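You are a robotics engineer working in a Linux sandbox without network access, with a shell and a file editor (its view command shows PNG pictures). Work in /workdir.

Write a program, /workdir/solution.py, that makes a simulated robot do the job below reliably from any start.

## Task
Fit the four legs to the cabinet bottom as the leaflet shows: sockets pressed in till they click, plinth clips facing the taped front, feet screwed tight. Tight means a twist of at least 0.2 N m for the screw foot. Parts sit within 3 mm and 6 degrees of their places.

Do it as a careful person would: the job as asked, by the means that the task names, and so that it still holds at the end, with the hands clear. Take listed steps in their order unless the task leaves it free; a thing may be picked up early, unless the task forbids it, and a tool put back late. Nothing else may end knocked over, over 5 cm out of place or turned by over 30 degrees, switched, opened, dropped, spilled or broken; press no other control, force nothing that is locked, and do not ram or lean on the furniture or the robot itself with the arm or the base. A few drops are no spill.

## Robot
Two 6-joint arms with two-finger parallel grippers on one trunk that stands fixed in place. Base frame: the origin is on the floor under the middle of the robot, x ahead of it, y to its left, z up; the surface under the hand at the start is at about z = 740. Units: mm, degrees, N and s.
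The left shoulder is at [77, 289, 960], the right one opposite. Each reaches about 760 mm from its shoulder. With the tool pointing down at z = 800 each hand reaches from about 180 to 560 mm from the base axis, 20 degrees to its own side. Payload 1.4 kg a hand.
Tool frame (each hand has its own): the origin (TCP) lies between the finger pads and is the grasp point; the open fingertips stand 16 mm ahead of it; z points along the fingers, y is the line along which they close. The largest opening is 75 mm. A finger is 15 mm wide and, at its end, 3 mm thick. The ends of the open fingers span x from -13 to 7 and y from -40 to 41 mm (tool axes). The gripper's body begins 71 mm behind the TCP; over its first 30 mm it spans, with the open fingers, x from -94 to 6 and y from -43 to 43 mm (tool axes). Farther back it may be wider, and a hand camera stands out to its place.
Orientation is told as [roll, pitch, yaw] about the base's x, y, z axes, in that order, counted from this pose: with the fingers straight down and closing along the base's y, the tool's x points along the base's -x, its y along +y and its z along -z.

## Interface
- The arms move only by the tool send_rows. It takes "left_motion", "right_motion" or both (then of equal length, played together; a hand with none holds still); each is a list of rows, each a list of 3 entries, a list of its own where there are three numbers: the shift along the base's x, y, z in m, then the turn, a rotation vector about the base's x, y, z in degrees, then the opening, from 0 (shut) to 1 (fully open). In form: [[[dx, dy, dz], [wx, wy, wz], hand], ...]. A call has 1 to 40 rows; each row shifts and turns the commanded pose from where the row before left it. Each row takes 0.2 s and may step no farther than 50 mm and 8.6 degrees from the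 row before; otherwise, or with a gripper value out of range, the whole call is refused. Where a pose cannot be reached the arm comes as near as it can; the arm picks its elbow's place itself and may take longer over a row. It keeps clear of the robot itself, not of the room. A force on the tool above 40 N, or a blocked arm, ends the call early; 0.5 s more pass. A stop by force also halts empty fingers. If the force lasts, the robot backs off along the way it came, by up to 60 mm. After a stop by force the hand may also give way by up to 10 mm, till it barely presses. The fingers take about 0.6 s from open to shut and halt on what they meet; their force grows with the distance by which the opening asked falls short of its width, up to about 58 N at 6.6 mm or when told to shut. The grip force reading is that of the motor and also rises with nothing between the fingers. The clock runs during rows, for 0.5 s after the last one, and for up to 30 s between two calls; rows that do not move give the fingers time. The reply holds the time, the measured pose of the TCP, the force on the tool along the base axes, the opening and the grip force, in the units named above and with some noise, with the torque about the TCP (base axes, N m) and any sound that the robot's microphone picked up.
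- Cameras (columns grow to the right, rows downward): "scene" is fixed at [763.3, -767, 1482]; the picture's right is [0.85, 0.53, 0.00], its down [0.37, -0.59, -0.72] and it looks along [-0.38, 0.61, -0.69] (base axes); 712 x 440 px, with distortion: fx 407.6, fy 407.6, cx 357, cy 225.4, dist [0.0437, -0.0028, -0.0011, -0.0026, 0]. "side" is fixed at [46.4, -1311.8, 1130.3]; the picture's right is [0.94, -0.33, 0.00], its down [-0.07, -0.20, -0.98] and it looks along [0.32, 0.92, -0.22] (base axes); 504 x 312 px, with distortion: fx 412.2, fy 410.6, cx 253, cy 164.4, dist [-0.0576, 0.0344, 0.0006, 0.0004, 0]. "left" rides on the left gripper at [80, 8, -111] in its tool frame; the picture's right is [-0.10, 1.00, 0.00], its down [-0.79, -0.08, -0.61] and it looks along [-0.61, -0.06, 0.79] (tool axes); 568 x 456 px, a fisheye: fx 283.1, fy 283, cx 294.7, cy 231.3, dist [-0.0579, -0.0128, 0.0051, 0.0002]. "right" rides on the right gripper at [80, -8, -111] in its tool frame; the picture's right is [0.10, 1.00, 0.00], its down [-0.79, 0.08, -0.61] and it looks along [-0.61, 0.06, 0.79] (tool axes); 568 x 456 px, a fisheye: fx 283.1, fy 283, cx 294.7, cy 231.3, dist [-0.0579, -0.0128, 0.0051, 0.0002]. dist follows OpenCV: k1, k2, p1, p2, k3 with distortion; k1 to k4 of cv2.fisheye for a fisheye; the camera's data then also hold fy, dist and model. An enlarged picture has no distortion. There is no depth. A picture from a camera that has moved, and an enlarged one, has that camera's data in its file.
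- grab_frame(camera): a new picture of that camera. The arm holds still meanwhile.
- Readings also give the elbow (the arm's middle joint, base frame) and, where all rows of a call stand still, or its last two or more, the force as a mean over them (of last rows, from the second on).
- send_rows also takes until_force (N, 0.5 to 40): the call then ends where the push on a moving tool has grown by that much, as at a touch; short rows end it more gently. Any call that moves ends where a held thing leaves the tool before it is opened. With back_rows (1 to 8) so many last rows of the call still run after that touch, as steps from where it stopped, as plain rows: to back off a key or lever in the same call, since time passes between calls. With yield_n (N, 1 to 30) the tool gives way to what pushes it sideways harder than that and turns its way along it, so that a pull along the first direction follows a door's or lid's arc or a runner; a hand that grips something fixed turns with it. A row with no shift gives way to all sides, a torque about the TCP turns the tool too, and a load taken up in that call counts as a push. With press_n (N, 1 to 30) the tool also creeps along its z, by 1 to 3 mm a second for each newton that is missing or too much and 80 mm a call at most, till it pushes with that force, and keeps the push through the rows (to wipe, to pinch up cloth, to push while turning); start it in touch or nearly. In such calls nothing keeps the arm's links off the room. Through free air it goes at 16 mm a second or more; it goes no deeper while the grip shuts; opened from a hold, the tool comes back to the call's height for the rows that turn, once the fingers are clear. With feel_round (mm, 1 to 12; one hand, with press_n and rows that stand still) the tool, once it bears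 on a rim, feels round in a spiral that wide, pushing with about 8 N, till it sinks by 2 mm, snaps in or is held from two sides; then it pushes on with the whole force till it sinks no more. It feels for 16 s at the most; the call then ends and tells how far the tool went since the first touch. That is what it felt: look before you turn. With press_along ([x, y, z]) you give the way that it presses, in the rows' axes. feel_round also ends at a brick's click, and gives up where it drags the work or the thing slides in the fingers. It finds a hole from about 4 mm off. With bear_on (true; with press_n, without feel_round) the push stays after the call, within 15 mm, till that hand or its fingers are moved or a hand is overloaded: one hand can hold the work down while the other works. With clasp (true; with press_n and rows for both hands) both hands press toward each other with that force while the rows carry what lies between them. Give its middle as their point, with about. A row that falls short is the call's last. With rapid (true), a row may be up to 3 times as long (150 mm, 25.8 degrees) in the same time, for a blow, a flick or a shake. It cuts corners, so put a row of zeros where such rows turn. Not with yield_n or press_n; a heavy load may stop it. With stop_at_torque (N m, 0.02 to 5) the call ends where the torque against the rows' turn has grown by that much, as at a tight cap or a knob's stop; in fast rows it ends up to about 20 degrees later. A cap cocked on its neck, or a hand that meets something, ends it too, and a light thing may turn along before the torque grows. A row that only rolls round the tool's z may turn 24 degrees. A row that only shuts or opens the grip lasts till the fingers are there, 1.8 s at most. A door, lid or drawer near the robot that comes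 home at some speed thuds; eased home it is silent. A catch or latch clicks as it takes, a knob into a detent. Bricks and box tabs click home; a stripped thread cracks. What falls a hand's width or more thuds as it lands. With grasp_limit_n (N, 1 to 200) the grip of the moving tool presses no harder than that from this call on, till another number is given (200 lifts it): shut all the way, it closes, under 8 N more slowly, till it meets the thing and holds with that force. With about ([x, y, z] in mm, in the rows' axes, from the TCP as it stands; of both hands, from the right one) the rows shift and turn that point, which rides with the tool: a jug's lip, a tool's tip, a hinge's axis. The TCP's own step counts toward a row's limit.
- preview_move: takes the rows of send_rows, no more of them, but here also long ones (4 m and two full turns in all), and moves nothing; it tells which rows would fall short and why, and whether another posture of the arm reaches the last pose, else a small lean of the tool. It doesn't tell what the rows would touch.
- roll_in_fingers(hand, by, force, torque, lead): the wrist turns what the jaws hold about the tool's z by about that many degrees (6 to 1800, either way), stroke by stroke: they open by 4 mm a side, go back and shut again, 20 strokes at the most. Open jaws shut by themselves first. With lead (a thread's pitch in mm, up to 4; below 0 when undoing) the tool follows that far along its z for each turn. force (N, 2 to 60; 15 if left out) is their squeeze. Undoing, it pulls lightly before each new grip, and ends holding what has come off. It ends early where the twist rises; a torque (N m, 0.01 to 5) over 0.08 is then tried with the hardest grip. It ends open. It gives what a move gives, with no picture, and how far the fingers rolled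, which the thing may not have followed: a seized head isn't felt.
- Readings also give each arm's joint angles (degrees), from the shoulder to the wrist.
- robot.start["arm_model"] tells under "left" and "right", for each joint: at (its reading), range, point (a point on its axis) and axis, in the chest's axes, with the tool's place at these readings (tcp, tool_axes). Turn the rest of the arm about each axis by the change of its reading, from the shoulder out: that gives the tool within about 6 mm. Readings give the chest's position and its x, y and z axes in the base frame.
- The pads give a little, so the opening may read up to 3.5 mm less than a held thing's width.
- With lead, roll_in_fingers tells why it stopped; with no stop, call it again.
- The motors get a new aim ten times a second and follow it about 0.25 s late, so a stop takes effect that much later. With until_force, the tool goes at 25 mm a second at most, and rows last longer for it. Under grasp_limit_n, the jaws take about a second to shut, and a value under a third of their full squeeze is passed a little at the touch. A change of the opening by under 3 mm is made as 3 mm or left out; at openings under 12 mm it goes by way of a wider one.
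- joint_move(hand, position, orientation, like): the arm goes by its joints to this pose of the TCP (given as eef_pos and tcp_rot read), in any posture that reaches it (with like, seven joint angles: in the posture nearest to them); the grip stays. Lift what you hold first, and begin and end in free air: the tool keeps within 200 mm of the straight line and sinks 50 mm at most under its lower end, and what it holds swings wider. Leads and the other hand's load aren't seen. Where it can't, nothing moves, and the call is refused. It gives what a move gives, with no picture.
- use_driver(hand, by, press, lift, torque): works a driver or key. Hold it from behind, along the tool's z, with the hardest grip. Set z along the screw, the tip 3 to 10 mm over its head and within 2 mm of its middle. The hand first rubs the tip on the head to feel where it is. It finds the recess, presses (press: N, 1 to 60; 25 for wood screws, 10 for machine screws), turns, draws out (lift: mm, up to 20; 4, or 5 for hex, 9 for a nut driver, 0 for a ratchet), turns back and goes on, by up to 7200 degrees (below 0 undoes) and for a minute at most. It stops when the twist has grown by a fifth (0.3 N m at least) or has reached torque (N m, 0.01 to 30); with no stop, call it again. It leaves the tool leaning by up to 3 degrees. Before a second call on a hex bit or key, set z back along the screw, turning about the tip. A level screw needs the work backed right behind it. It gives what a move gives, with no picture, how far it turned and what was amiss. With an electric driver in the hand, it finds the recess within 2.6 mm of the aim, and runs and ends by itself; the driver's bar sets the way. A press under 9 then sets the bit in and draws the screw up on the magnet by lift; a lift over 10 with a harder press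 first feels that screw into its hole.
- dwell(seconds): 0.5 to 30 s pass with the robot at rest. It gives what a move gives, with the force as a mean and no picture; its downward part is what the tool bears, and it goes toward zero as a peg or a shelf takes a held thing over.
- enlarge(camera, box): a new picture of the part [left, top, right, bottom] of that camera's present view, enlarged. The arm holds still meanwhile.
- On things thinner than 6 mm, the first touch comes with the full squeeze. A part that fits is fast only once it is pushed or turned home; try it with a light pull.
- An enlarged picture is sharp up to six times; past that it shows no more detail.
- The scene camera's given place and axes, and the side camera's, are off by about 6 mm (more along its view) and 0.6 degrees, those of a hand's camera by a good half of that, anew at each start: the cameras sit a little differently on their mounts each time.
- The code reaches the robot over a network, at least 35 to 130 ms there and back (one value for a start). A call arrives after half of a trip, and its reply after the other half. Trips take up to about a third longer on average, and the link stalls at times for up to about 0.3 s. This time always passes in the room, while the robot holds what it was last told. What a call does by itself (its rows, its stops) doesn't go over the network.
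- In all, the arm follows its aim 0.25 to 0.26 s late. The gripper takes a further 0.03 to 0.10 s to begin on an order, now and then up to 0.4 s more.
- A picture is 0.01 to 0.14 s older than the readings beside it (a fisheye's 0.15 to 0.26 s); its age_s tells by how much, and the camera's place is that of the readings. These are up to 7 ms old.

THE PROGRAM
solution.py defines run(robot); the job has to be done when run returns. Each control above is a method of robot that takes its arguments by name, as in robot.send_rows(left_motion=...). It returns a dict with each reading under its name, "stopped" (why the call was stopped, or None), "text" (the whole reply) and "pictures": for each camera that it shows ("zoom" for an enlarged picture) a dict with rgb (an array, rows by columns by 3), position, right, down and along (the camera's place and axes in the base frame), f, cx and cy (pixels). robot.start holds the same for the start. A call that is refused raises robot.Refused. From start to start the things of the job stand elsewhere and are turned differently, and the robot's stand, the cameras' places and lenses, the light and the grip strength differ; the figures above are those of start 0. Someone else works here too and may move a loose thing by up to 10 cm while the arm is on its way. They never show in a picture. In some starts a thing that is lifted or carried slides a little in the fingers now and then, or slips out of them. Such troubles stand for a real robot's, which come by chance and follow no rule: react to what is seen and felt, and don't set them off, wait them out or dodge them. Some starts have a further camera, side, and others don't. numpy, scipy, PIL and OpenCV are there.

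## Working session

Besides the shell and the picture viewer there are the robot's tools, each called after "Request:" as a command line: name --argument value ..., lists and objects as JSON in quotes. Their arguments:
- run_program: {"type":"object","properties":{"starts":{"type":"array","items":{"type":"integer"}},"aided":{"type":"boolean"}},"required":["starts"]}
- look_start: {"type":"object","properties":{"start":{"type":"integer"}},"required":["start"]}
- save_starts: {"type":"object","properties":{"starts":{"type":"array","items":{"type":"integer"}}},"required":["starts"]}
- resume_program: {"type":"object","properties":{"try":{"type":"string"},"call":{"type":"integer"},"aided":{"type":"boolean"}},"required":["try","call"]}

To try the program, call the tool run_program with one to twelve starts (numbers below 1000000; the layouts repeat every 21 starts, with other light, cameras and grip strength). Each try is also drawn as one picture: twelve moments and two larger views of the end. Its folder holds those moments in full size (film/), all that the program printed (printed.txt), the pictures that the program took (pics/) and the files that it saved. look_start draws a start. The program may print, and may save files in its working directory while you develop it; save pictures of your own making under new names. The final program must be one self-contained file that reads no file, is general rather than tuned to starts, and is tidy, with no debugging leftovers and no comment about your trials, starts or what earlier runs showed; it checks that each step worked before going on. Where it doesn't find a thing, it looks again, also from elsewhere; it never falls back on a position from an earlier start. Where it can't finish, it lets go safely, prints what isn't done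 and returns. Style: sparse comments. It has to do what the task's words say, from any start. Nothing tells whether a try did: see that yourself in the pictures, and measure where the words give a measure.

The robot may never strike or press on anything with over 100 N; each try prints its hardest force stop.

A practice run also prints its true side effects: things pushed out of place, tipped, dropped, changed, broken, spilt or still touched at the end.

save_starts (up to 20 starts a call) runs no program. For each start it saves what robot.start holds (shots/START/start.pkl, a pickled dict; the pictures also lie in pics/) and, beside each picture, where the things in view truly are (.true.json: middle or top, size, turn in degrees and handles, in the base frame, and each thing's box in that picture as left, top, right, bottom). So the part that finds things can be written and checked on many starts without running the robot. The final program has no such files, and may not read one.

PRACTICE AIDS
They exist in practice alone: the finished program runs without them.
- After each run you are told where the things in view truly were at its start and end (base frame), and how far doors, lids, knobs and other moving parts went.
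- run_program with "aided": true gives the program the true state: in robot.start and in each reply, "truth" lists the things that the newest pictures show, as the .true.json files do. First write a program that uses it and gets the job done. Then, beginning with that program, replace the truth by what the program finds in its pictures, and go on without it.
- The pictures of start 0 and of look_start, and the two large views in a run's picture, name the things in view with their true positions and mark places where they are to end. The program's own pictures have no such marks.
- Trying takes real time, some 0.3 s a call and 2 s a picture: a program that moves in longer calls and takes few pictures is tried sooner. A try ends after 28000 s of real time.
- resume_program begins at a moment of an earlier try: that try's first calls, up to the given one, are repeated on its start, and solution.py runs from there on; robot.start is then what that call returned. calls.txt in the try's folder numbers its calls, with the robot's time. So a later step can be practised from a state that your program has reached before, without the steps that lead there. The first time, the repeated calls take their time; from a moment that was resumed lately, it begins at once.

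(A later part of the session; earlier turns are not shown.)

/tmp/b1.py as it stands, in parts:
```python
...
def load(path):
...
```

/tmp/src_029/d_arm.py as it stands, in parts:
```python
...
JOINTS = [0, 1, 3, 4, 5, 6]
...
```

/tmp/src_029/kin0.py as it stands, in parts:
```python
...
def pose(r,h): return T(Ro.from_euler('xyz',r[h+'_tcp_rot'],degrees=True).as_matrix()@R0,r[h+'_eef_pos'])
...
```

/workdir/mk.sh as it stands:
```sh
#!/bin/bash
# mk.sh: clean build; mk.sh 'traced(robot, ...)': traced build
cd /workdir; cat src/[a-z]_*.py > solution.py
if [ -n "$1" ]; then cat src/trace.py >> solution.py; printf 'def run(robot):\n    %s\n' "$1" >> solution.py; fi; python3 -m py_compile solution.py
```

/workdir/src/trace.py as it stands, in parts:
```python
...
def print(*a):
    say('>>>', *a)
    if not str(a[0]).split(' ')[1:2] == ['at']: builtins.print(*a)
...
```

```bash
cd /workdir && sed -n '/== socket (92, -104)/,/== socket (92, 104)/p' runs/029_start62/dev.txt | head -24| cut -c1-190; cat > /tmp/w4.py <<'E'
__name__='x'; exec(open('/tmp/b1.py').read())
d='runs/'+sys.argv[1]; a0,a1=map(int,sys.argv[2:4])
log=pickle.load(open(d+'/log.pkl','rb')); states=sorted(glob.glob(d+'/state*.pkl'))
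job=load(([s for s in states if int(s[-8:-4])<=a0] or states[:1])[-1])
for c,n,k,r in log:
    if a0<=c<=a1 and n=='send_rows':
        a=job.arms['right_motion' in k]; job.link.reply=r; rows=k[a.name+'_motion']
        print(c,len(rows),'cmd',np.sum([x[0] for x in rows],0)*1000,np.sum([x[1] for x in rows],0),'true',a.pose()[:3,3],'q',np.array(r[a.name+'_joint angles'])[JOINTS],'F',r[a.name+'_ft_force'],r['stopped'] and r['stopped'][:30],{x:y for x,y in r.items() if 'reach' in x})
E
python3 /tmp/w4.py 029_start20 81 102;  python3 /tmp/w4.py 029_start62 79 96; grep -h "arm was blocked" runs/02[569]_*/dev.txt | wc -l;  grep -c "arm was blocked" runs/02[569]_*/dev.txt | grep -v ':0'
```

```text
  73  149 == socket (92, -104) real 422
  73  149  choose (564.8 394.6 760.2 y41.7 l23.8) l(570 400 780 h14 t29 r-11 room67) w38 cpu 0.1
  75  154  loose [-0.5 -0.1  1.4  0.2 -0.7 -0. ] 0.85 
  75  154  choose (564.2 394.5 761.5 y41.7 l23.1) l(569 399 782 h14 t29 r-11 room71) w38 cpu 0.0
  78  159  reach True [-0.5  0.1  2.2  0.  -0.3  0.1]
  79  160  squeeze True F[-0.7 -0.7  0.2] T0.01 w37.1
  80  161  dest (True, True, '(554.3 -87.5 758.0 y4.1 l0.0)', 'l(552 -86 780 h-26 t50 r-0 room32)') cpu 0.0
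  82  166  load False [ 0.  -0.1  1.5  0.1 -0.1  0.3] 0.80 
  82  166  seat [ 0.2  1.8  0.2  0.   0.  -0.1] 0.95 [ 0.5  2.1  0.1 -0.1  0.1 -0.1]
  85  171    ! stopped in row 4 (left hand): the arm was blocked; the commanded pose is now the measured  
  86  178  sink False [ 0.3  0.4 13.2 -0.4 -0.   0.1] -> [ -3.2 -12.3   6.5  -1.1  -0.   -1.9] calls 3 F[-6.8  4.8 10. ] T-0.18 w37.1
  87  181 >>> socket at (92, -104): it does not go in.
  87  181  dest (True, True, '(554.3 -87.5 758.0 y4.1 l0.0)', 'l(551 -86 781 h-26 t50 r-0 room32)') cpu 0.0
  89  182  load False [-0.2 -0.   0.3  0.   0.1  0.3] 0.78 
  89  182  seat [-0.8  0.2  0.4  0.   0.  -0.1] 0.96 [-0.7  0.3  0.3 -0.1  0.  -0.1]
  96  192  sink True [-0.2 -1.3 13.   0.3  0.3 -0.2] -> [-0.8  1.4  2.  -0.6 -0.  -0.5] calls 2 F[-7.5  6.2  7.9] T-0.02 w37.1
  97  196    ! None snap
  97  196  press True (91.3 -104.2 -0.5 y-0.6 l1.5) F[-6.4  4.8  2.3] T-0.10 w37.1
  97  196  release (91.3 -104.2 -0.5 y-0.6 l1.5) F[-6.4  4.8  2.3] T-0.10 w37.1
  99  199  fitted True [ 0.1  0.6  2.  -1.6 -0.5  0. ] 0.95 
  99  199 == socket (92, 104) real 548
81 20 cmd [ -18.4  -482.85  -13.69] [  9.39 -20.69 -37.93] true [546.   -90.65 803.03] q [ 40.4  64.1  58.1  11.  100.1   7.3] F [-0.3, 0.0, 0.0] None {}
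83 4 cmd [  8.13   3.47 -12.88] [-1.39 -0.56  0.26] true [554.47 -87.23 790.32] q [39.6 66.  57.9  8.2 99.6  7.3] F [-7.5, 5.0, 2.3] None {}
84 3 cmd [-0.42 -3.89  8.87] [-0.48 -0.58 -0.29] true [555.94 -88.82 792.41] q [39.6 66.1 57.3  8.3 99.5  7.4] F [-1.6, 0.6, 0.7] None {}
85 3 cmd [-2.36 -0.65  1.92] [ 0.05  0.06 -0.18] true [553.45 -88.51 790.34] q [39.7 65.8 58.4  7.7 99.3  7.3] F [2.4, -1.8, -0.6] None {}
86 5 cmd [ -3.07   2.6  -23.  ] [1.16 0.49 0.6 ] true [555.68 -90.44 789.57] q [39.8 66.3 58.3  6.5 99.8  7.3] F [-0.6, 1.8, 1.6] None {}
87 4 cmd [-42.08  34.16 -65.34] [ 8.39 10.75 -0.37] true [560.22 -93.06 793.95] q [ 39.9  66.3  58.4   4.6 100.6   7.1] F [1.4, -0.2, -1.1] stopped in row 4 (left hand):  {}
88 34 cmd [-45.63  34.92 -78.56] [ 6.89 14.07  2.52] true [ 553.24 -107.35  795.02] q [40.6 66.4 58.4  3.4 97.9  6.9] F [1.3, -1.4, 0.2] stopped in row 34 (left hand): {}
89 6 cmd [ 2.45 20.55 18.64] [2.61 1.77 3.07] true [546.97 -80.99 794.73] q [ 39.7  64.6  58.1  12.2 100.    7.4] F [0.7, -1.1, -1.3] None {}
90 10 cmd [-2.7  -9.06 -3.81] [-1.12 -0.95 -1.43] true [549.88 -87.1  802.22] q [39.9 64.2 58.1 10.4 99.6  7.3] F [-0.6, 0.9, -0.1] None {}
92 3 cmd [ 0.27 -4.47 -7.84] [ 0.76  1.07 -0.73] true [549.48 -91.67 794.18] q [40.1 66.3 55.3 12.1 99.1  7.1] F [-3.0, 2.3, 0.3] None {}
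93 6 cmd [  3.36   1.17 -11.07] [-0.05 -0.25  1.05] true [553.65 -93.98 789.42] q [40.1 67.8 54.  11.2 99.6  7.4] F [-2.0, 2.9, 1.6] None {}
94 4 cmd [-41.23  31.6  -66.71] [ 7.99 10.32 -0.16] true [552.31 -93.11 786.06] q [40.2 68.2 53.5 12.  99.7  7.3] F [-9.2, 7.2, 11.1] None {}
95 35 cmd [-1.24  0.71 -2.27] [-1.49  2.52  3.13] true [ 546.99 -104.59  787.01] q [40.9 67.8 55.   9.4 98.4  7.5] F [3.7, -4.6, 9.7] None {}
96 10 cmd [ 46.22 -29.8  107.3 ] [ -8.75 -11.19   0.43] true [553.8  -90.71 811.34] q [39.8 65.3 53.5 14.5 99.4  7.1] F [1.7, -1.0, -0.7] None {}
97 3 cmd [ -5.54   0.13 -14.83] [0.81 1.61 0.17] true [550.99 -90.55 808.38] q [40.  65.4 53.4 15.3 99.5  7.5] F [-1.5, 0.6, 0.2] None {}
99 4 cmd [ -0.62  -3.   -14.05] [ 0.3   0.13 -0.84] true [550.27 -92.15 793.64] q [40.1 67.6 52.4 14.8 99.3  7.1] F [0.4, 0.0, 0.4] None {}
100 5 cmd [ -0.15   3.98 -14.  ] [0.08 0.43 0.99] true [551.58 -91.6  788.77] q [40.1 68.1 52.3 14.1 99.8  7.4] F [2.9, -2.4, 2.7] None {}
101 4 cmd [-43.15  33.34 -65.4 ] [ 8.43 10.71 -0.31] true [549.85 -88.79 782.27] q [40.  68.3 53.1 13.8 99.6  7.3] F [-2.3, 1.2, 7.3] None {}
102 15 cmd [ 28.56 -20.61  40.46] [-5.24 -6.82  0.25] true [551.66 -88.34 778.4 ] q [39.8 69.  52.8 13.3 99.5  7.4] F [-9.9, 8.0, 1.9] None {}
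79 2 cmd [0. 0. 0.] [0. 0. 0.] true [567.87 401.71 782.75] q [-12.6  52.5  77.3  22.   80.9   3.6] F [-0.7, -0.7, 0.2] None {}
80 4 cmd [ 3.93 -2.12 40.6 ] [ 0.6  -0.91 -0.63] true [568.11 399.8  812.71] q [-12.4  49.6  75.4  26.9  81.    3.4] F [4.2, 0.6, -1.3] None {}
81 20 cmd [ -19.12 -480.28  -14.66] [  9.15 -19.75 -37.11] true [549.09 -82.44 806.31] q [ 40.1  64.3  56.4  13.2 100.1   7.1] F [0.0, 0.3, -0.8] None {}
83 3 cmd [  4.54   1.51 -11.5 ] [-1.22 -0.38  0.11] true [553.19 -81.24 794.32] q [39.7 65.2 58.3  9.1 99.6  7.4] F [-7.8, 6.1, 2.6] None {}
84 5 cmd [-1.17 -4.4  -7.33] [ 0.76 -0.72 -0.4 ] true [553.87 -84.89 791.18] q [ 40.   66.1  57.4   8.6 100.1   7. ] F [-1.4, 2.6, 0.5] None {}
85 4 cmd [-42.45  33.43 -67.65] [ 8.44 10.87 -0.51] true [558.23 -87.92 795.57] q [ 40.   66.2  57.3   7.  100.1   7. ] F [1.0, 0.1, 0.2] stopped in row 4 (left hand):  {}
86 34 cmd [-45.34  34.77 -77.41] [ 6.78 14.02  2.77] true [548.57 -95.05 787.6 ] q [40.6 66.9 56.7  8.3 98.5  7. ] F [-6.8, 4.8, 10.0] None {}
87 9 cmd [ 41.28 -26.44  97.73] [-8.03 -9.91  1.33] true [545.84 -76.18 800.3 ] q [39.7 63.9 57.7 13.6 99.5  7. ] F [2.7, -0.7, -1.0] None {}
88 3 cmd [  4.5  -12.43   5.24] [-1.5  -2.05  0.01] true [552.29 -85.83 813.55] q [ 40.1  64.1  55.8  12.7 100.1   7.3] F [-1.3, 1.2, 1.3] None {}
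90 5 cmd [ -4.57   2.4  -24.19] [0.3  0.62 0.2 ] true [548.95 -84.79 791.11] q [ 40.3  65.6  57.8   9.8 100.6   7.8] F [-1.5, 2.2, 1.1] None {}
91 3 cmd [ 3.94 -2.11 16.52] [-0.98 -1.15  0.08] true [548.9  -84.58 793.57] q [ 40.3  65.   58.8   8.8 100.6   7.8] F [1.7, -0.8, -1.4] None {}
92 3 cmd [ 2.69 -1.42  4.48] [-0.41 -0.49  0.06] true [551.81 -86.38 799.98] q [ 40.3  64.9  57.9   9.1 100.9   7.9] F [-0.1, 0.9, -1.6] None {}
93 3 cmd [ -5.06   4.8  -18.3 ] [ 1.37  2.17 -1.03] true [549.62 -84.1  794.71] q [ 40.2  65.3  57.6  10.2 100.1   7.5] F [-2.9, 2.6, 0.5] None {}
94 3 cmd [1.5  0.2  0.64] [-0.11 -0.13  0.1 ] true [551.53 -84.59 794.39] q [ 40.1  65.8  56.7  10.5 100.    7.5] F [-3.7, 1.4, -0.3] None {}
95 5 cmd [  0.47   2.72 -11.44] [-0.32 -0.45  0.96] true [552.87 -84.17 790.07] q [39.9 65.7 58.8  7.5 99.9  7.7] F [0.7, 0.1, 3.3] None {}
96 4 cmd [-44.52  33.88 -68.74] [ 7.96 10.99 -0.57] true [550.74 -81.54 783.31] q [39.7 65.7 60.   6.5 99.3  7.4] F [-7.5, 6.2, 7.9] None {}
10
runs/025_start49/dev.txt:1
runs/026_start54/dev.txt:1
runs/029_start20/dev.txt:2
runs/029_start62/dev.txt:1
runs/029_start73/dev.txt:1
runs/029_start76/dev.txt:4
```

```bash
cd /workdir && for d in runs/02[2569]_start*; do awk -v d=${d#runs/} '/== /{k=$4} / sink /{n[k]++; if ($0 ~ /calls [34]/) print d, k, $0}' $d/dev.txt; done | cut -c1-200; grep -B3 -A3 "arm was blocked" runs/029_start76/dev.txt runs/029_start73/dev.txt | cut -c1-210
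```

```text
022_start23 socket   86  176  sink False [ 0.6  0.4 14.8 -0.1  0.1  0.1] -> [  8.7 -19.4   8.2  -0.7  -2.9  -2.3] calls 3 F[-5.1 -0.2  8.3] T-0.07 w37.2
022_start23 foot  325  715  sink True [-0.3  0.2 21.4 -0.4  0.4 -0.1] -> [-0.4 -3.3 15.3  1.3 -0.1 -1.1] calls 3 F[2.3 1.8 5.6] T-0.09 w55.5
022_start26 socket  121  250  sink True [ 0.2 -0.6 13.   0.1  0.  -0. ] -> [-1.5 -0.4  3.2 -0.4  1.5 -0.2] calls 3 F[ 0.6 -2.1  7.8] T-0.02 w37.0
022_start32 socket   89  178  sink True [ 1.  -0.7 15.5 -0.6 -0.2  0.1] -> [-2.  -2.2  3.4  1.1  0.4 -0.5] calls 3 F[ 2.8 -0.6  7.6] T0.04 w37.2
022_start35 socket   89  186  sink True [-0.4 -0.2 14.   0.1 -0.2 -0.5] -> [-4.5 -2.6  2.6 -0.7  1.3 -0.6] calls 3 F[-2.2  1.5  8.7] T-0.22 w37.0
022_start37 socket  118  241  sink False [ 0.2  0.4 13.4  0.1 -0.2  0.2] -> [ 1.5 -9.2  6.9 -2.3  0.4 -0.5] calls 3 F[ 2.3 -2.9  7.5] T0.00 w37.3
022_start40 clip  255  497  sink True [-0.8  0.6 59.9  0.1  0.   0.1] -> [-3.3 -1.3 40.3 -0.1  0.6 -1. ] calls 3 F[ 1.6 -0.7 -0.5] T-0.04 w40.2
025_start48 clip  234  452  sink True [-1.7  0.8 61.8  0.1  0.2 -0. ] -> [-4.7  6.9 36.7  1.5  0.9  0.5] calls 3 F[ 0.6 -1.   0.2] T-0.01 w41.0
025_start49 socket  103  217  sink True [-0.5  0.7 15.1  0.   0.6  0. ] -> [-0.5 -5.2  2.9 -2.2 -0.4 -0.7] calls 3 F[-1.2 -0.1 10.7] T-0.11 w37.2
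025_start52 socket   99  195  sink True [ 0.2 -0.1 14.5  0.1  0.2  0.1] -> [-1.7 -2.3  3.5 -0.5  0.2 -0.3] calls 3 F[ 6.1 -2.6  7.3] T-0.03 w37.0
025_start52 clip  250  481  sink True [-0.6  0.7 60.8  0.3 -0.   0.3] -> [-0.1  3.3 41.   1.1  0.2  0.4] calls 3 F[ 1.3 -1.6  0. ] T-0.04 w41.3
025_start55 socket  139  273  sink True [-0.5 -0.2 13.2 -0.   0.2 -0.1] -> [-1.2  5.4  4.   1.1 -0.5 -0.6] calls 3 F[-0.6 -0.4  7.4] T-0.18 w37.0
025_start55 clip  230  437  sink True [ 0.2  1.1 61.3 -0.   0.   0.3] -> [-0.6  0.3 37.3  0.2  0.5 -0.5] calls 3 F[2.2 0.6 0.5] T-0.05 w40.3
025_start57 clip  274  536  sink True [ 1.7 -0.7 62.2  0.1 -0.4  0. ] -> [-2.1  1.1 38.5  0.3  1.6 -0.9] calls 3 F[ 2.7 -1.7  0.3] T-0.04 w41.0
025_start60 socket  142  292  sink True [ 0.   0.2 14.2  0.4  0.2  0. ] -> [-1.2  0.8  5.3 -1.2  0.3 -0.2] calls 3 F[0.7 0.1 7.7] T0.09 w37.0
026_start42 socket  121  235  sink True [ 0.3  0.5 13.4 -0.1  0.3  0.3] -> [-0.6  0.2  6.4  0.3 -0.2 -0.5] calls 3 F[ 0.5 -0.2  6.8] T0.11 w37.2
026_start43 clip  231  411  sink True [-0.6  0.5 61.1  0.1  0.1  0.1] -> [-1.3  2.6 40.6  0.5  0.3 -1.3] calls 3 F[ 0.4 -0.9  0.2] T0.00 w41.0
026_start44 socket  119  226  sink True [-0.5 -0.  12.6 -0.2 -0.2  0.1] -> [ 0.4  1.6  5.8  0.4 -0.4 -0.1] calls 3 F[ 3.3 -2.3  7.7] T0.12 w37.2
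026_start54 socket   90  175  sink True [ 0.2 -0.8 13.9 -0.3 -0.3 -0.2] -> [-1.3 -0.  -1.   0.2  0.6 -0.1] calls 3 F[-4.   3.2  8.6] T0.07 w37.1
026_start58 clip  239  444  sink True [-0.6  2.1 59.7  0.6  0.2  0.2] -> [-2.4  2.3 40.6  1.1  1.1 -0.8] calls 3 F[-3.   1.2 -0.6] T0.08 w41.2
026_start61 clip  231  440  sink True [ 0.5 -0.3 60.7 -0.1 -0.2 -0.2] -> [-3.8 -1.1 33.9  1.   1.1 -0.7] calls 3 F[ 2.4 -1.2  0.1] T-0.01 w51.5
026_start61 clip  252  481  sink True [-0.6  1.2 59.3  0.2  0.2  0.2] -> [-3.7 -0.8 40.1  0.3  0.7 -0.1] calls 3 F[-0.9  1.   0.1] T-0.01 w41.3
026_start67 socket  102  199  sink False [ 0.2 -0.1 13.8  0.1  0.1 -0.3] -> [ 12.7 -21.9   8.2  -3.3  -3.1  -0.3] calls 3 F[ 2.7 -2.7  8.5] T0.05 w37.1
026_start67 socket  143  276  sink True [ 0.6 -0.3 13.5  0.1  0.2 -0.1] -> [ 0.1  2.   6.1  0.6 -0.1  0.7] calls 3 F[ 1.2 -0.6  7.7] T-0.18 w37.1
026_start77 clip  215  397  sink True [-2.1 -0.2 59.   0.2  0.4 -0. ] -> [-5.8  4.4 35.8  1.4  2.1 -0.8] calls 3 F[ 7.4 -3.  -0.1] T-0.07 w41.3
026_start80 socket   87  171  sink True [ 0.6  0.5 14.5  0.   0.  -0.3] -> [-2.5 -3.5  3.5  0.1  0.6 -0.2] calls 3 F[ 1.9 -0.6  9.2] T-0.17 w37.2
029_start20 socket   88  180  sink False [ 0.3 -0.2 13.8 -0.2  0.2 -0.2] -> [  1.4 -19.2  18.6  -2.9  -2.2  -2.5] calls 3 F[ 1.3 -1.4  0.2] T0.02 w37.2
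029_start20 socket   95  196  sink False [-0.6 -0.3 15.3 -0.3 -0.2 -0.2] -> [ -3.1 -14.1   8.2  -1.7  -0.9  -1.4] calls 3 F[ 3.7 -4.6  9.7] T-0.06 w37.2
029_start20 clip  253  490  sink True [ 0.2  1.4 58.7  0.2  0.   0.3] -> [-9.8  5.5 29.9  1.3  2.  -0.6] calls 3 F[  6.  -10.9  -0.5] T0.02 w51.4
029_start62 socket   86  178  sink False [ 0.3  0.4 13.2 -0.4 -0.   0.1] -> [ -3.2 -12.3   6.5  -1.1  -0.   -1.9] calls 3 F[-6.8  4.8 10. ] T-0.18 w37.1
029_start62 socket  147  292  sink True [ 0.5 -0.3 15.2 -0.3  0.1  0.2] -> [-0.7  1.6  6.1  0.4 -0.6  0. ] calls 3 F[-3.4  2.6  7.8] T0.08 w37.1
029_start68 socket   89  185  sink True [ 0.2  1.5 10.6 -0.4  0.2 -0.1] -> [-3.2 -3.   2.4  1.3  0.7 -0.4] calls 3 F[ 2.3 -1.3  7.9] T-0.18 w37.3
029_start68 socket  124  252  sink True [-1.4  0.9 14.2  0.2  0.4 -0.1] -> [-1.7 -1.2  3.5  0.2 -0.3 -0. ] calls 3 F[ 0.3 -1.  10. ] T-0.06 w37.0
029_start73 socket  121  239  sink True [ 0.5  0.7 14.2  0.1 -0.1  0.4] -> [-2.8  0.6  3.9 -0.2  0.5 -0.6] calls 3 F[-1.9  1.8  9.6] T0.07 w37.1
029_start76 socket  106  218  sink True [ 0.4 -0.3 15.4 -0.1 -0.2  0.1] -> [-5.  -1.3  0.3  0.1 -0.2 -0.5] calls 3 F[-6.6  4.   8.7] T0.02 w37.0
029_start82 socket  134  267  sink True [-0.2  0.2 14.   0.3 -0.2  0.1] -> [ 1.1 -0.   5.4 -0.8  0.2 -0.2] calls 3 F[-1.2  0.4  7.2] T0.05 w37.1
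runs/029_start76/dev.txt- 112  236  choose (626.0 -73.3 759.0 y80.0 l1.2) r(624 -75 781 h50 t41 r-1 room36) w38 cpu 0.0
runs/029_start76/dev.txt- 115  241  reach True [-1.6 -0.5  1.8  0.1  0.1 -0.1]
runs/029_start76/dev.txt- 116  242  squeeze True F[-2.6 -1.1  0.8] T0.00 w37.0
runs/029_start76/dev.txt: 118  248    ! stopped in row 7 (right hand): the arm was blocked; the commanded pose is now the measured 
runs/029_start76/dev.txt: 119  250    ! stopped in row 9 (right hand): the arm was blocked; the commanded pose is now the measured 
runs/029_start76/dev.txt- 119  250  press False (90.4 102.3 0.5 y179.8 l0.9) F[-9.2 -3.4 -1. ] T0.02 w37.0
runs/029_start76/dev.txt- 119  250  release (90.4 102.3 0.5 y179.8 l0.9) F[-9.2 -3.4 -1. ] T0.02 w37.0
runs/029_start76/dev.txt- 121  253  fitted True [-1.4  2.   1.2  0.3 -0.5 -0.2] 0.94 
--
runs/029_start76/dev.txt- 123  257  choose (624.9 -73.0 758.4 y80.0 l0.5) r(623 -75 780 h50 t41 r-0 room34) w38 cpu 0.0
runs/029_start76/dev.txt- 125  261  reach True [-0.4 -1.4 -0.2 -0.4  0.   0. ]
runs/029_start76/dev.txt- 126  262  squeeze True F[-0.4 -0.1  1. ] T-0.02 w37.2
runs/029_start76/dev.txt: 128  268    ! stopped in row 7 (right hand): the arm was blocked; the commanded pose is now the measured 
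runs/029_start76/dev.txt: 129  270    ! stopped in row 9 (right hand): the arm was blocked; the commanded pose is now the measured 
runs/029_start76/dev.txt- 129  270  press False (91.4 102.3 -0.3 y-180.0 l0.6) F[-6.9 -3.   0.6] T0.03 w37.2
runs/029_start76/dev.txt- 129  270  release (91.4 102.3 -0.3 y-180.0 l0.6) F[-6.9 -3.   0.6] T0.03 w37.2
runs/029_start76/dev.txt- 131  273  fitted True [-1.4  1.7  0.7  0.2 -0.1 -0.2] 0.94 
--
runs/029_start73/dev.txt-  81  159  load False [ 0.5  0.4  0.6 -0.9  0.3  0.2] 0.62 
runs/029_start73/dev.txt-  81  159  seat [-0.5  2.3 -0.4  0.   0.  -0.1] 0.95 [-0.4  2.6  0.2  0.1  0.2 -0.1]
runs/029_start73/dev.txt-  85  165  sink True [-0.5  0.4 13.2 -0.  -0.  -0.3] -> [-2.8  1.6  2.7  0.3  0.4  0.5] calls 2 F[-3.8  1.5  6.7] T0.08 w37.1
runs/029_start73/dev.txt:  88  175    ! stopped in row 10 (left hand): the arm was blocked; the commanded pose is now the measured snap
runs/029_start73/dev.txt-  88  175  press True (90.1 104.0 1.0 y-179.4 l2.6) F[-9.2  8.1  3.4] T-0.07 w37.1
runs/029_start73/dev.txt-  88  175  release (90.1 104.0 1.0 y-179.4 l2.6) F[-9.2  8.1  3.4] T-0.07 w37.1
runs/029_start73/dev.txt-  90  178  fitted True [-0.1  2.1  1.5 -0.3 -1.   0.2] 0.85 
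```

```bash
cd /workdir && awk '$1>=93 && $1<=142' runs/029_start76/dev.txt | cut -c1-200; grep -c "press False" runs/02[569]_*/dev.txt | grep -v ':0'; grep -c snap runs/02[569]_*/dev.txt | grep -v ':4'
```

```text
  94  192  loose [-1.1  0.1  0.6 -0.5  0.1  0.2] 0.95 
  94  192  choose (559.4 408.6 760.8 y99.0 l0.1) l(557 408 782 h9 t50 r0 room130) w38 cpu 0.0
  96  195  reach True [-1.6 -0.1  0.6 -0.   0.2  0. ]
  97  197  squeeze True F[-0.9 -0.9  0.6] T0.01 w37.2
  98  198  dest (True, True, '(626.7 -74.5 758.0 y80.1 l0.0)', 'l(623 -74 780 h-10 t50 r0 room19)') cpu 0.0
 100  203  load False [ 0.9  0.2 -0.6  0.1  0.2  0.3] 0.79 
 100  203  seat [ 0.9  1.9 -0.2  0.   0.   0.1] 0.87 [ 0.7  1.7 -0.4  0.  -0.1  0.1]
 106  218  sink True [ 0.4 -0.3 15.4 -0.1 -0.2  0.1] -> [-5.  -1.3  0.3  0.1 -0.2 -0.5] calls 3 F[-6.6  4.   8.7] T0.02 w37.0
 107  221    ! None snap
 107  221  press True (92.6 101.9 -0.2 y179.6 l0.8) F[ 2.8 -3.   2.5] T0.12 w37.0
 107  221  release (92.6 101.9 -0.2 y179.6 l0.8) F[ 2.8 -3.   2.5] T0.12 w37.0
 109  225  fitted True [ 0.8  1.5  4.  -0.4 -1.4  0. ] 0.95 
 109  225  choose (627.5 -73.0 762.0 y80.1 l1.5) r(625 -75 784 h50 t41 r-1 room34) w38 cpu 0.0
 112  236  loose [-1.5 -0.3 -3.   0.2  0.2 -0.1] 0.96 
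 112  236  choose (626.0 -73.3 759.0 y80.0 l1.2) r(624 -75 781 h50 t41 r-1 room36) w38 cpu 0.0
 115  241  reach True [-1.6 -0.5  1.8  0.1  0.1 -0.1]
 116  242  squeeze True F[-2.6 -1.1  0.8] T0.00 w37.0
 118  248    ! stopped in row 7 (right hand): the arm was blocked; the commanded pose is now the measured 
 119  250    ! stopped in row 9 (right hand): the arm was blocked; the commanded pose is now the measured 
 119  250  press False (90.4 102.3 0.5 y179.8 l0.9) F[-9.2 -3.4 -1. ] T0.02 w37.0
 119  250  release (90.4 102.3 0.5 y179.8 l0.9) F[-9.2 -3.4 -1. ] T0.02 w37.0
 121  253  fitted True [-1.4  2.   1.2  0.3 -0.5 -0.2] 0.94 
 121  253  choose (625.2 -72.6 759.2 y79.9 l0.6) r(624 -74 781 h50 t41 r-0 room34) w38 cpu 0.0
 123  257  loose [-0.3 -0.4 -0.8 -0.   0.1  0.1] 0.94 
 123  257  choose (624.9 -73.0 758.4 y80.0 l0.5) r(623 -75 780 h50 t41 r-0 room34) w38 cpu 0.0
 125  261  reach True [-0.4 -1.4 -0.2 -0.4  0.   0. ]
 126  262  squeeze True F[-0.4 -0.1  1. ] T-0.02 w37.2
 128  268    ! stopped in row 7 (right hand): the arm was blocked; the commanded pose is now the measured 
 129  270    ! stopped in row 9 (right hand): the arm was blocked; the commanded pose is now the measured 
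 129  270  press False (91.4 102.3 -0.3 y-180.0 l0.6) F[-6.9 -3.   0.6] T0.03 w37.2
 129  270  release (91.4 102.3 -0.3 y-180.0 l0.6) F[-6.9 -3.   0.6] T0.03 w37.2
 131  273  fitted True [-1.4  1.7  0.7  0.2 -0.1 -0.2] 0.94 
 131  273 == socket (-92, -104) real 700
 131  273  choose (463.2 393.6 760.2 y98.8 l0.4) l(460 393 783 h9 t10 r0 room87) w38 cpu 0.0
 134  281  loose [ 0.2  0.3  1.1 -0.1 -0.   0.1] 0.95 
 134  281  choose (463.4 394.0 761.3 y98.9 l0.4) l(460 393 784 h9 t10 r0 room86) w38 cpu 0.0
 137  286  reach True [-1.9  0.1  1.  -0.1  0.4  0.6]
 138  288  squeeze True F[ 0.3  0.5 -0.1] T0.02 w37.2
 139  289  dest (True, True, '(453.5 142.6 758.0 y80.1 l0.0)', 'l(448 144 780 h-10 t10 r0 room99)') cpu 0.0
 141  292  load False [ 0.4  0.1  0.5  0.2 -0.   0.4] 0.90 
 141  292  seat [ 0.9  0.9 -0.3  0.   0.  -0.6] 0.95 [-0.2  0.  -0.2 -0.  -0.  -0.6]
runs/026_start50/dev.txt:1
runs/029_start76/dev.txt:2
```

```bash
cd /workdir && cat runs/0{18,19,20,21,22,25,26,29}_start*/dev.txt 2>/dev/null | grep '>>>' | sed -E 's/.*>>> //; s/ at \([-0-9, ]*\)//' | sort | uniq -c | sort -rn; ls -d runs/0{18,19,20,21,22,25,26,29}_start* | wc -l; grep -h '   ! ' runs/0{22,25,26,29}_start*/dev.txt | sed -E 's/.*! //; s/row [0-9]+/row/' | cut -c1-100 | sort | uniq -c | sort -rn
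```

```text
     55 All four legs are fitted.
     37 clip: the grasp missed.
     15 tube: it lies differently in the fingers.
     13 foot: none can be reached.
      9 socket: it does not go in.
      6 foot: it lies differently in the fingers.
      6 clip: it is not where it was.
      5 foot: it is not on its leg.
      4 socket: it lies differently in the fingers.
      4 socket: it is not where it was.
      4 foot: the foot does not turn with the fingers.
      4 foot: it is not where it was.
      3 foot: the grasp missed.
      3 OUT OF PATIENCE
      2 clip: it lies differently in the fingers.
      2 Not done: foot, foot at (92, -104), foot at (-92, 104), foot at (92, 104)
      2 Not done: foot
      2 Giving up: the foot could not be fitted.
      1 tube: the grasp missed.
      1 tube: it is not on its leg.
      1 tube: it has to be taken anew.
      1 socket: the seat does not show where it was.
      1 foot: the seat does not show where it was.
      1 foot: it slipped out of the fingers.
      1 Not done: clip, foot at (-92, -104), foot at (92, -104), foot at (-92, 104), foot at (92, 104)
63
    189 None snap
     63 stopped in row (right hand): the torque grew by the amount asked; the commanded pose is 
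     49 stopped in row (left hand): the torque grew by the amount asked; the commanded pose is  
      4 stopped in row (right hand): the arm was blocked; the commanded pose is now the measured 
      3 stopped in row (left hand): the arm was blocked; the commanded pose is now the measured  
      2 stopped in row (left hand): the torque grew by the amount asked; the commanded pose is n 
      2 stopped in row (left hand): the arm was blocked; the commanded pose is now the measured snap
      1 stopped in row (right hand): the torque grew by the amount asked; the commanded pose is  
      1 stopped in row (right hand): the arm was blocked; the commanded pose is now the measured snap
      1 stopped in row (left hand): the arm was blocked; the commanded pose is now the measured  snap
      1 stopped in row (left hand): the arm was blocked; the commanded pose is now the measured 
      1 None pop
```

```bash
cd /workdir && grep -B8 -A10 "None pop" runs/0{22,25,26,29}_start*/dev.txt | cut -c1-220; grep -B6 -A22 "slipped out" runs/0{18,19,20,21,22,25,26,29}_start*/dev.txt 2>/dev/null | cut -c1-200
```

```text
runs/022_start35/dev.txt- 169  332  choose (293.7 111.8 752.2 y-90.3 l2.2) r(291 108 779 h60 t36 r-2 room137) w38 cpu 0.0
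runs/022_start35/dev.txt- 172  341  loose [-1.   5.1  6.2  0.9  0.6 -0.1] 0.93 TRUE d[-14.6  27.9   0. ] y-91.0 t1
runs/022_start35/dev.txt- 172  341  choose (292.6 116.9 758.5 y-90.4 l1.2) l(291 120 780 h-60 t1 r-0 room85) w38 cpu 0.0
runs/022_start35/dev.txt- 175  352  loose [ 0.6 -0.1  0.1  0.3  0.  -0.1] 0.84 TRUE d[-15.2  28.1  -0.1] y-91.0 t1
runs/022_start35/dev.txt- 175  352  choose (293.2 116.8 758.6 y-90.5 l0.9) l(292 120 780 h-61 t1 r-0 room86) w38 cpu 0.0
runs/022_start35/dev.txt- 177  355  reach True [-0.5  0.6  0.1  0.2 -0.3 -0.2]
runs/022_start35/dev.txt- 178  357  squeeze True F[-0.2  0.5  1.8] T0.02 w37.4
runs/022_start35/dev.txt- 179  359  dest (True, True, '(293.2 108.5 758.0 y-88.1 l0.0)', 'l(291 111 779 h-58 t-0 r-0 room90)') cpu 0.0
runs/022_start35/dev.txt: 180  361    ! None pop
runs/022_start35/dev.txt- 181  361  load False [ 0.2 -0.5  0.8  0.5 -0.1 -0.3] 0.94 TRUE d[-14.6  28.4   1.3] y-89.0 t1
runs/022_start35/dev.txt- 181  361  seat False 0.76 [-8.   0.8  0.5 -0.1  0.1 -0.6]
runs/022_start35/dev.txt- 183  364 panel [-7.3  0.2  0.   0.   0.  -0.7] 0.95
runs/022_start35/dev.txt- 183  364 >>> socket at (92, 104): the seat does not show where it was.
runs/022_start35/dev.txt- 183  364  dest (True, True, '(287.0 110.0 758.0 y-88.8 l0.0)', 'l(286 113 780 h-59 t-0 r1 room87)') cpu 0.0
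runs/022_start35/dev.txt- 185  367  load False [ 0.   0.   0.1 -0.2  0.4  0. ] 0.92 TRUE d[-14.5  28.1   1.1] y-89.0 t0
runs/022_start35/dev.txt- 185  367  seat [-0.8  0.4  0.5  0.   0.  -0. ] 0.71 [-0.9  0.4  0.4 -0.1  0.1 -0. ]
runs/022_start35/dev.txt- 190  373  sink True [ 0.3 -0.3 14.1 -0.2  0.3  0.7] -> [ 1.  -0.6  6.3  0.2 -0.2 -0.1] calls 1 F[-0.5 -0.5  4.3] T0.00 w37.4
runs/022_start35/dev.txt- 192  379    ! None snap
runs/022_start35/dev.txt- 192  379  press True (92.1 105.0 -0.8 y179.7 l0.4) F[ 1.4 -0.6  1.6] T0.11 w37.4
runs/018_start34/dev.txt- 503 1199  choose (515.7 -74.7 776.0 y86.6 l73.8) l(522 -38 789 h80 t-39 r0 room20) w57 cpu 0.1
runs/018_start34/dev.txt- 506 1209  loose [ 4.2  2.6  1.4 -0.1 -0.2  0.9] 0.86 TRUE d[-7.2 16.2 -1.5] y-57.0 t74
runs/018_start34/dev.txt- 506 1209  choose (519.9 -72.1 777.4 y87.3 l73.9) l(526 -35 791 h81 t-39 r-0 room20) w57 cpu 0.1
runs/018_start34/dev.txt- 508 1213  reach True [ 1.7 -0.4  5.7 -0.2 -1.2  0.1]
runs/018_start34/dev.txt- 509 1215  squeeze True F[-2.   0.3  1.9] T-0.01 w55.4
runs/018_start34/dev.txt- 510 1216    ! stopped in row 4 (left hand): the held thing left the tool; the commanded pose is now the  
runs/018_start34/dev.txt: 510 1216 >>> foot at (92, -104): it slipped out of the fingers.
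runs/018_start34/dev.txt- 510 1216  release None F[-2.5  0.3  0.8] T0.04 w0.0
runs/018_start34/dev.txt- 524 1243 survey (0, 15) f(523 -48 l75)
runs/018_start34/dev.txt- 524 1243  choose (516.8 -67.9 775.3 y57.2 l74.6) l(527 -33 788 h68 t-29 r-14 room28) w57 cpu 0.1
runs/018_start34/dev.txt- 527 1253  loose [-0.4 -0.3  2.5 -0.4  1.3  0.3] 0.79 TRUE d[-5.9 17.9 -1.3] y-65.0 t75
runs/018_start34/dev.txt- 527 1253  choose (516.4 -68.2 777.8 y58.4 l75.4) l(527 -33 790 h69 t-30 r-15 room28) w57 cpu 0.1
runs/018_start34/dev.txt- 530 1258  reach True [-2.3  1.8 -0.7 -0.1  0.1 -0.2]
runs/018_start34/dev.txt- 531 1260  squeeze True F[ 2.3 -0.6  0.8] T0.03 w56.5
runs/018_start34/dev.txt- 532 1261  dest (True, True, '(416.6 -37.9 840.0 y-10.0 l0.0)', 'l(414 -37 879 h-11 t45 r-0 room112)') cpu 0.0
runs/018_start34/dev.txt- 534 1265  load False [ 0.7 -0.3  0.2  0.3 -1.  -1. ] 0.82 TRUE d[-4.  23.  -0.5] y-167.0 t0
runs/018_start34/dev.txt- 534 1265  seat [-1.3  6.   0.2  0.   0.   0. ] 0.82 [-1.1  6.   0.2 -0.  -0.1  0.2]
runs/018_start34/dev.txt- 537 1270  sink True [ 0.1  0.5 21.6 -0.4  0.3  0.2] -> [-0.2 -0.7 16.1 -0.1 -0.3  0.1] calls 1 F[-0.6  0.4  4.2] T0.01 w56.5
runs/018_start34/dev.txt- 538 1272  release (86.6 -107.5 97.1 y50.5 l0.2) F[-0.7 -0.1  2.5] T0.09 w56.5
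runs/018_start34/dev.txt- 540 1275  fitted [-2.3  5.1 17.   0.1  0.7 -0.8] 0.75 TRUE d[-3.6 23.9 -1. ] y154.0 t0
runs/018_start34/dev.txt- 540 1275  stroke l(414 -40 881 h40 t5 r0 room27) span 190
runs/018_start34/dev.txt- 542 1279  fitted [-2.4  4.1 16.8 -0.2  0.6 -6.2] 0.88 TRUE d[-3.5 24.7 -0.8] y154.0 t0
runs/018_start34/dev.txt- 543 1281  reach True [-0.9  0.8  0.9  0.   0.1  0.1]
runs/018_start34/dev.txt- 544 1283  squeeze True F[-0.6  0.5 -0.3] T0.00 w56.5
runs/018_start34/dev.txt- 545 1289    turn 25 [ -2.8 169.6] F[ 1.7 -1.5  2. ] T0.05 w56.5
runs/018_start34/dev.txt- 546 1297    turn 32 [   0.5 -169.7] F[ 2.2 -2.6  0.5] T0.02 w55.4
runs/018_start34/dev.txt- 546 1297  squeeze True F[ 2.2 -2.6  0.5] T0.02 w55.4
runs/018_start34/dev.txt- 547 1303    turn 25 [ -2.8 169.8] F[-4.2  5.2  0.8] T0.07 w55.4
runs/018_start34/dev.txt- 548 1311    turn 31 [   0.7 -169.9] F[ 2.8 -3.3  0.2] T0.03 w55.8
```

```bash
cd /workdir && awk 'length>120{print FILENAME": "FNR}' src/[a-z]_*.py; (timeout 400 python3 tools/fake.py 5 > /tmp/f5.txt 2>&1; tail -n 6 /tmp/f5.txt; grep -c JOINT /tmp/fake5/dev.txt; grep -E 'JOINT|TRACE' /tmp/fake5/dev.txt | head); ./mk.sh 'traced(robot)' && rm -rf /tmp/src_032 && cp -r src /tmp/src_032
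```

```text
  !! t1110 hand hits clip [359.2  72.3 802.2]
All four legs are fitted.
BAD foot (92, -104) [  92. -104.   82.] 164.37434540497387 0.9214267421313564
BAD foot (-92, 104) [-92. 104.  82.] -162.67357738318498 18.777267822423852
BAD foot (92, 104) [ 92. 104.  82.] 167.800286792428 6.560192717822747
END 5 sim 1126 calls 429 pics 100 cpu 138
4
 229  406  JOINT False [ -0.4  -0.1  15.4   0.   -0.2 -41.2] F[0 0 0] T0.00 w55.8
 302  600  JOINT False [ -0.1   0.1  15.1   0.1   0.2 -41.2] F[0 0 0] T0.00 w55.7
 361  765  JOINT False [  0.1   0.   15.   -0.1   0.1 -41.7] F[0 0 0] T0.00 w55.9
 416  925  JOINT False [ -0.4  -0.1  15.   -0.6   0.6 -42.1] F[0 0 0] T0.00 w55.9
```

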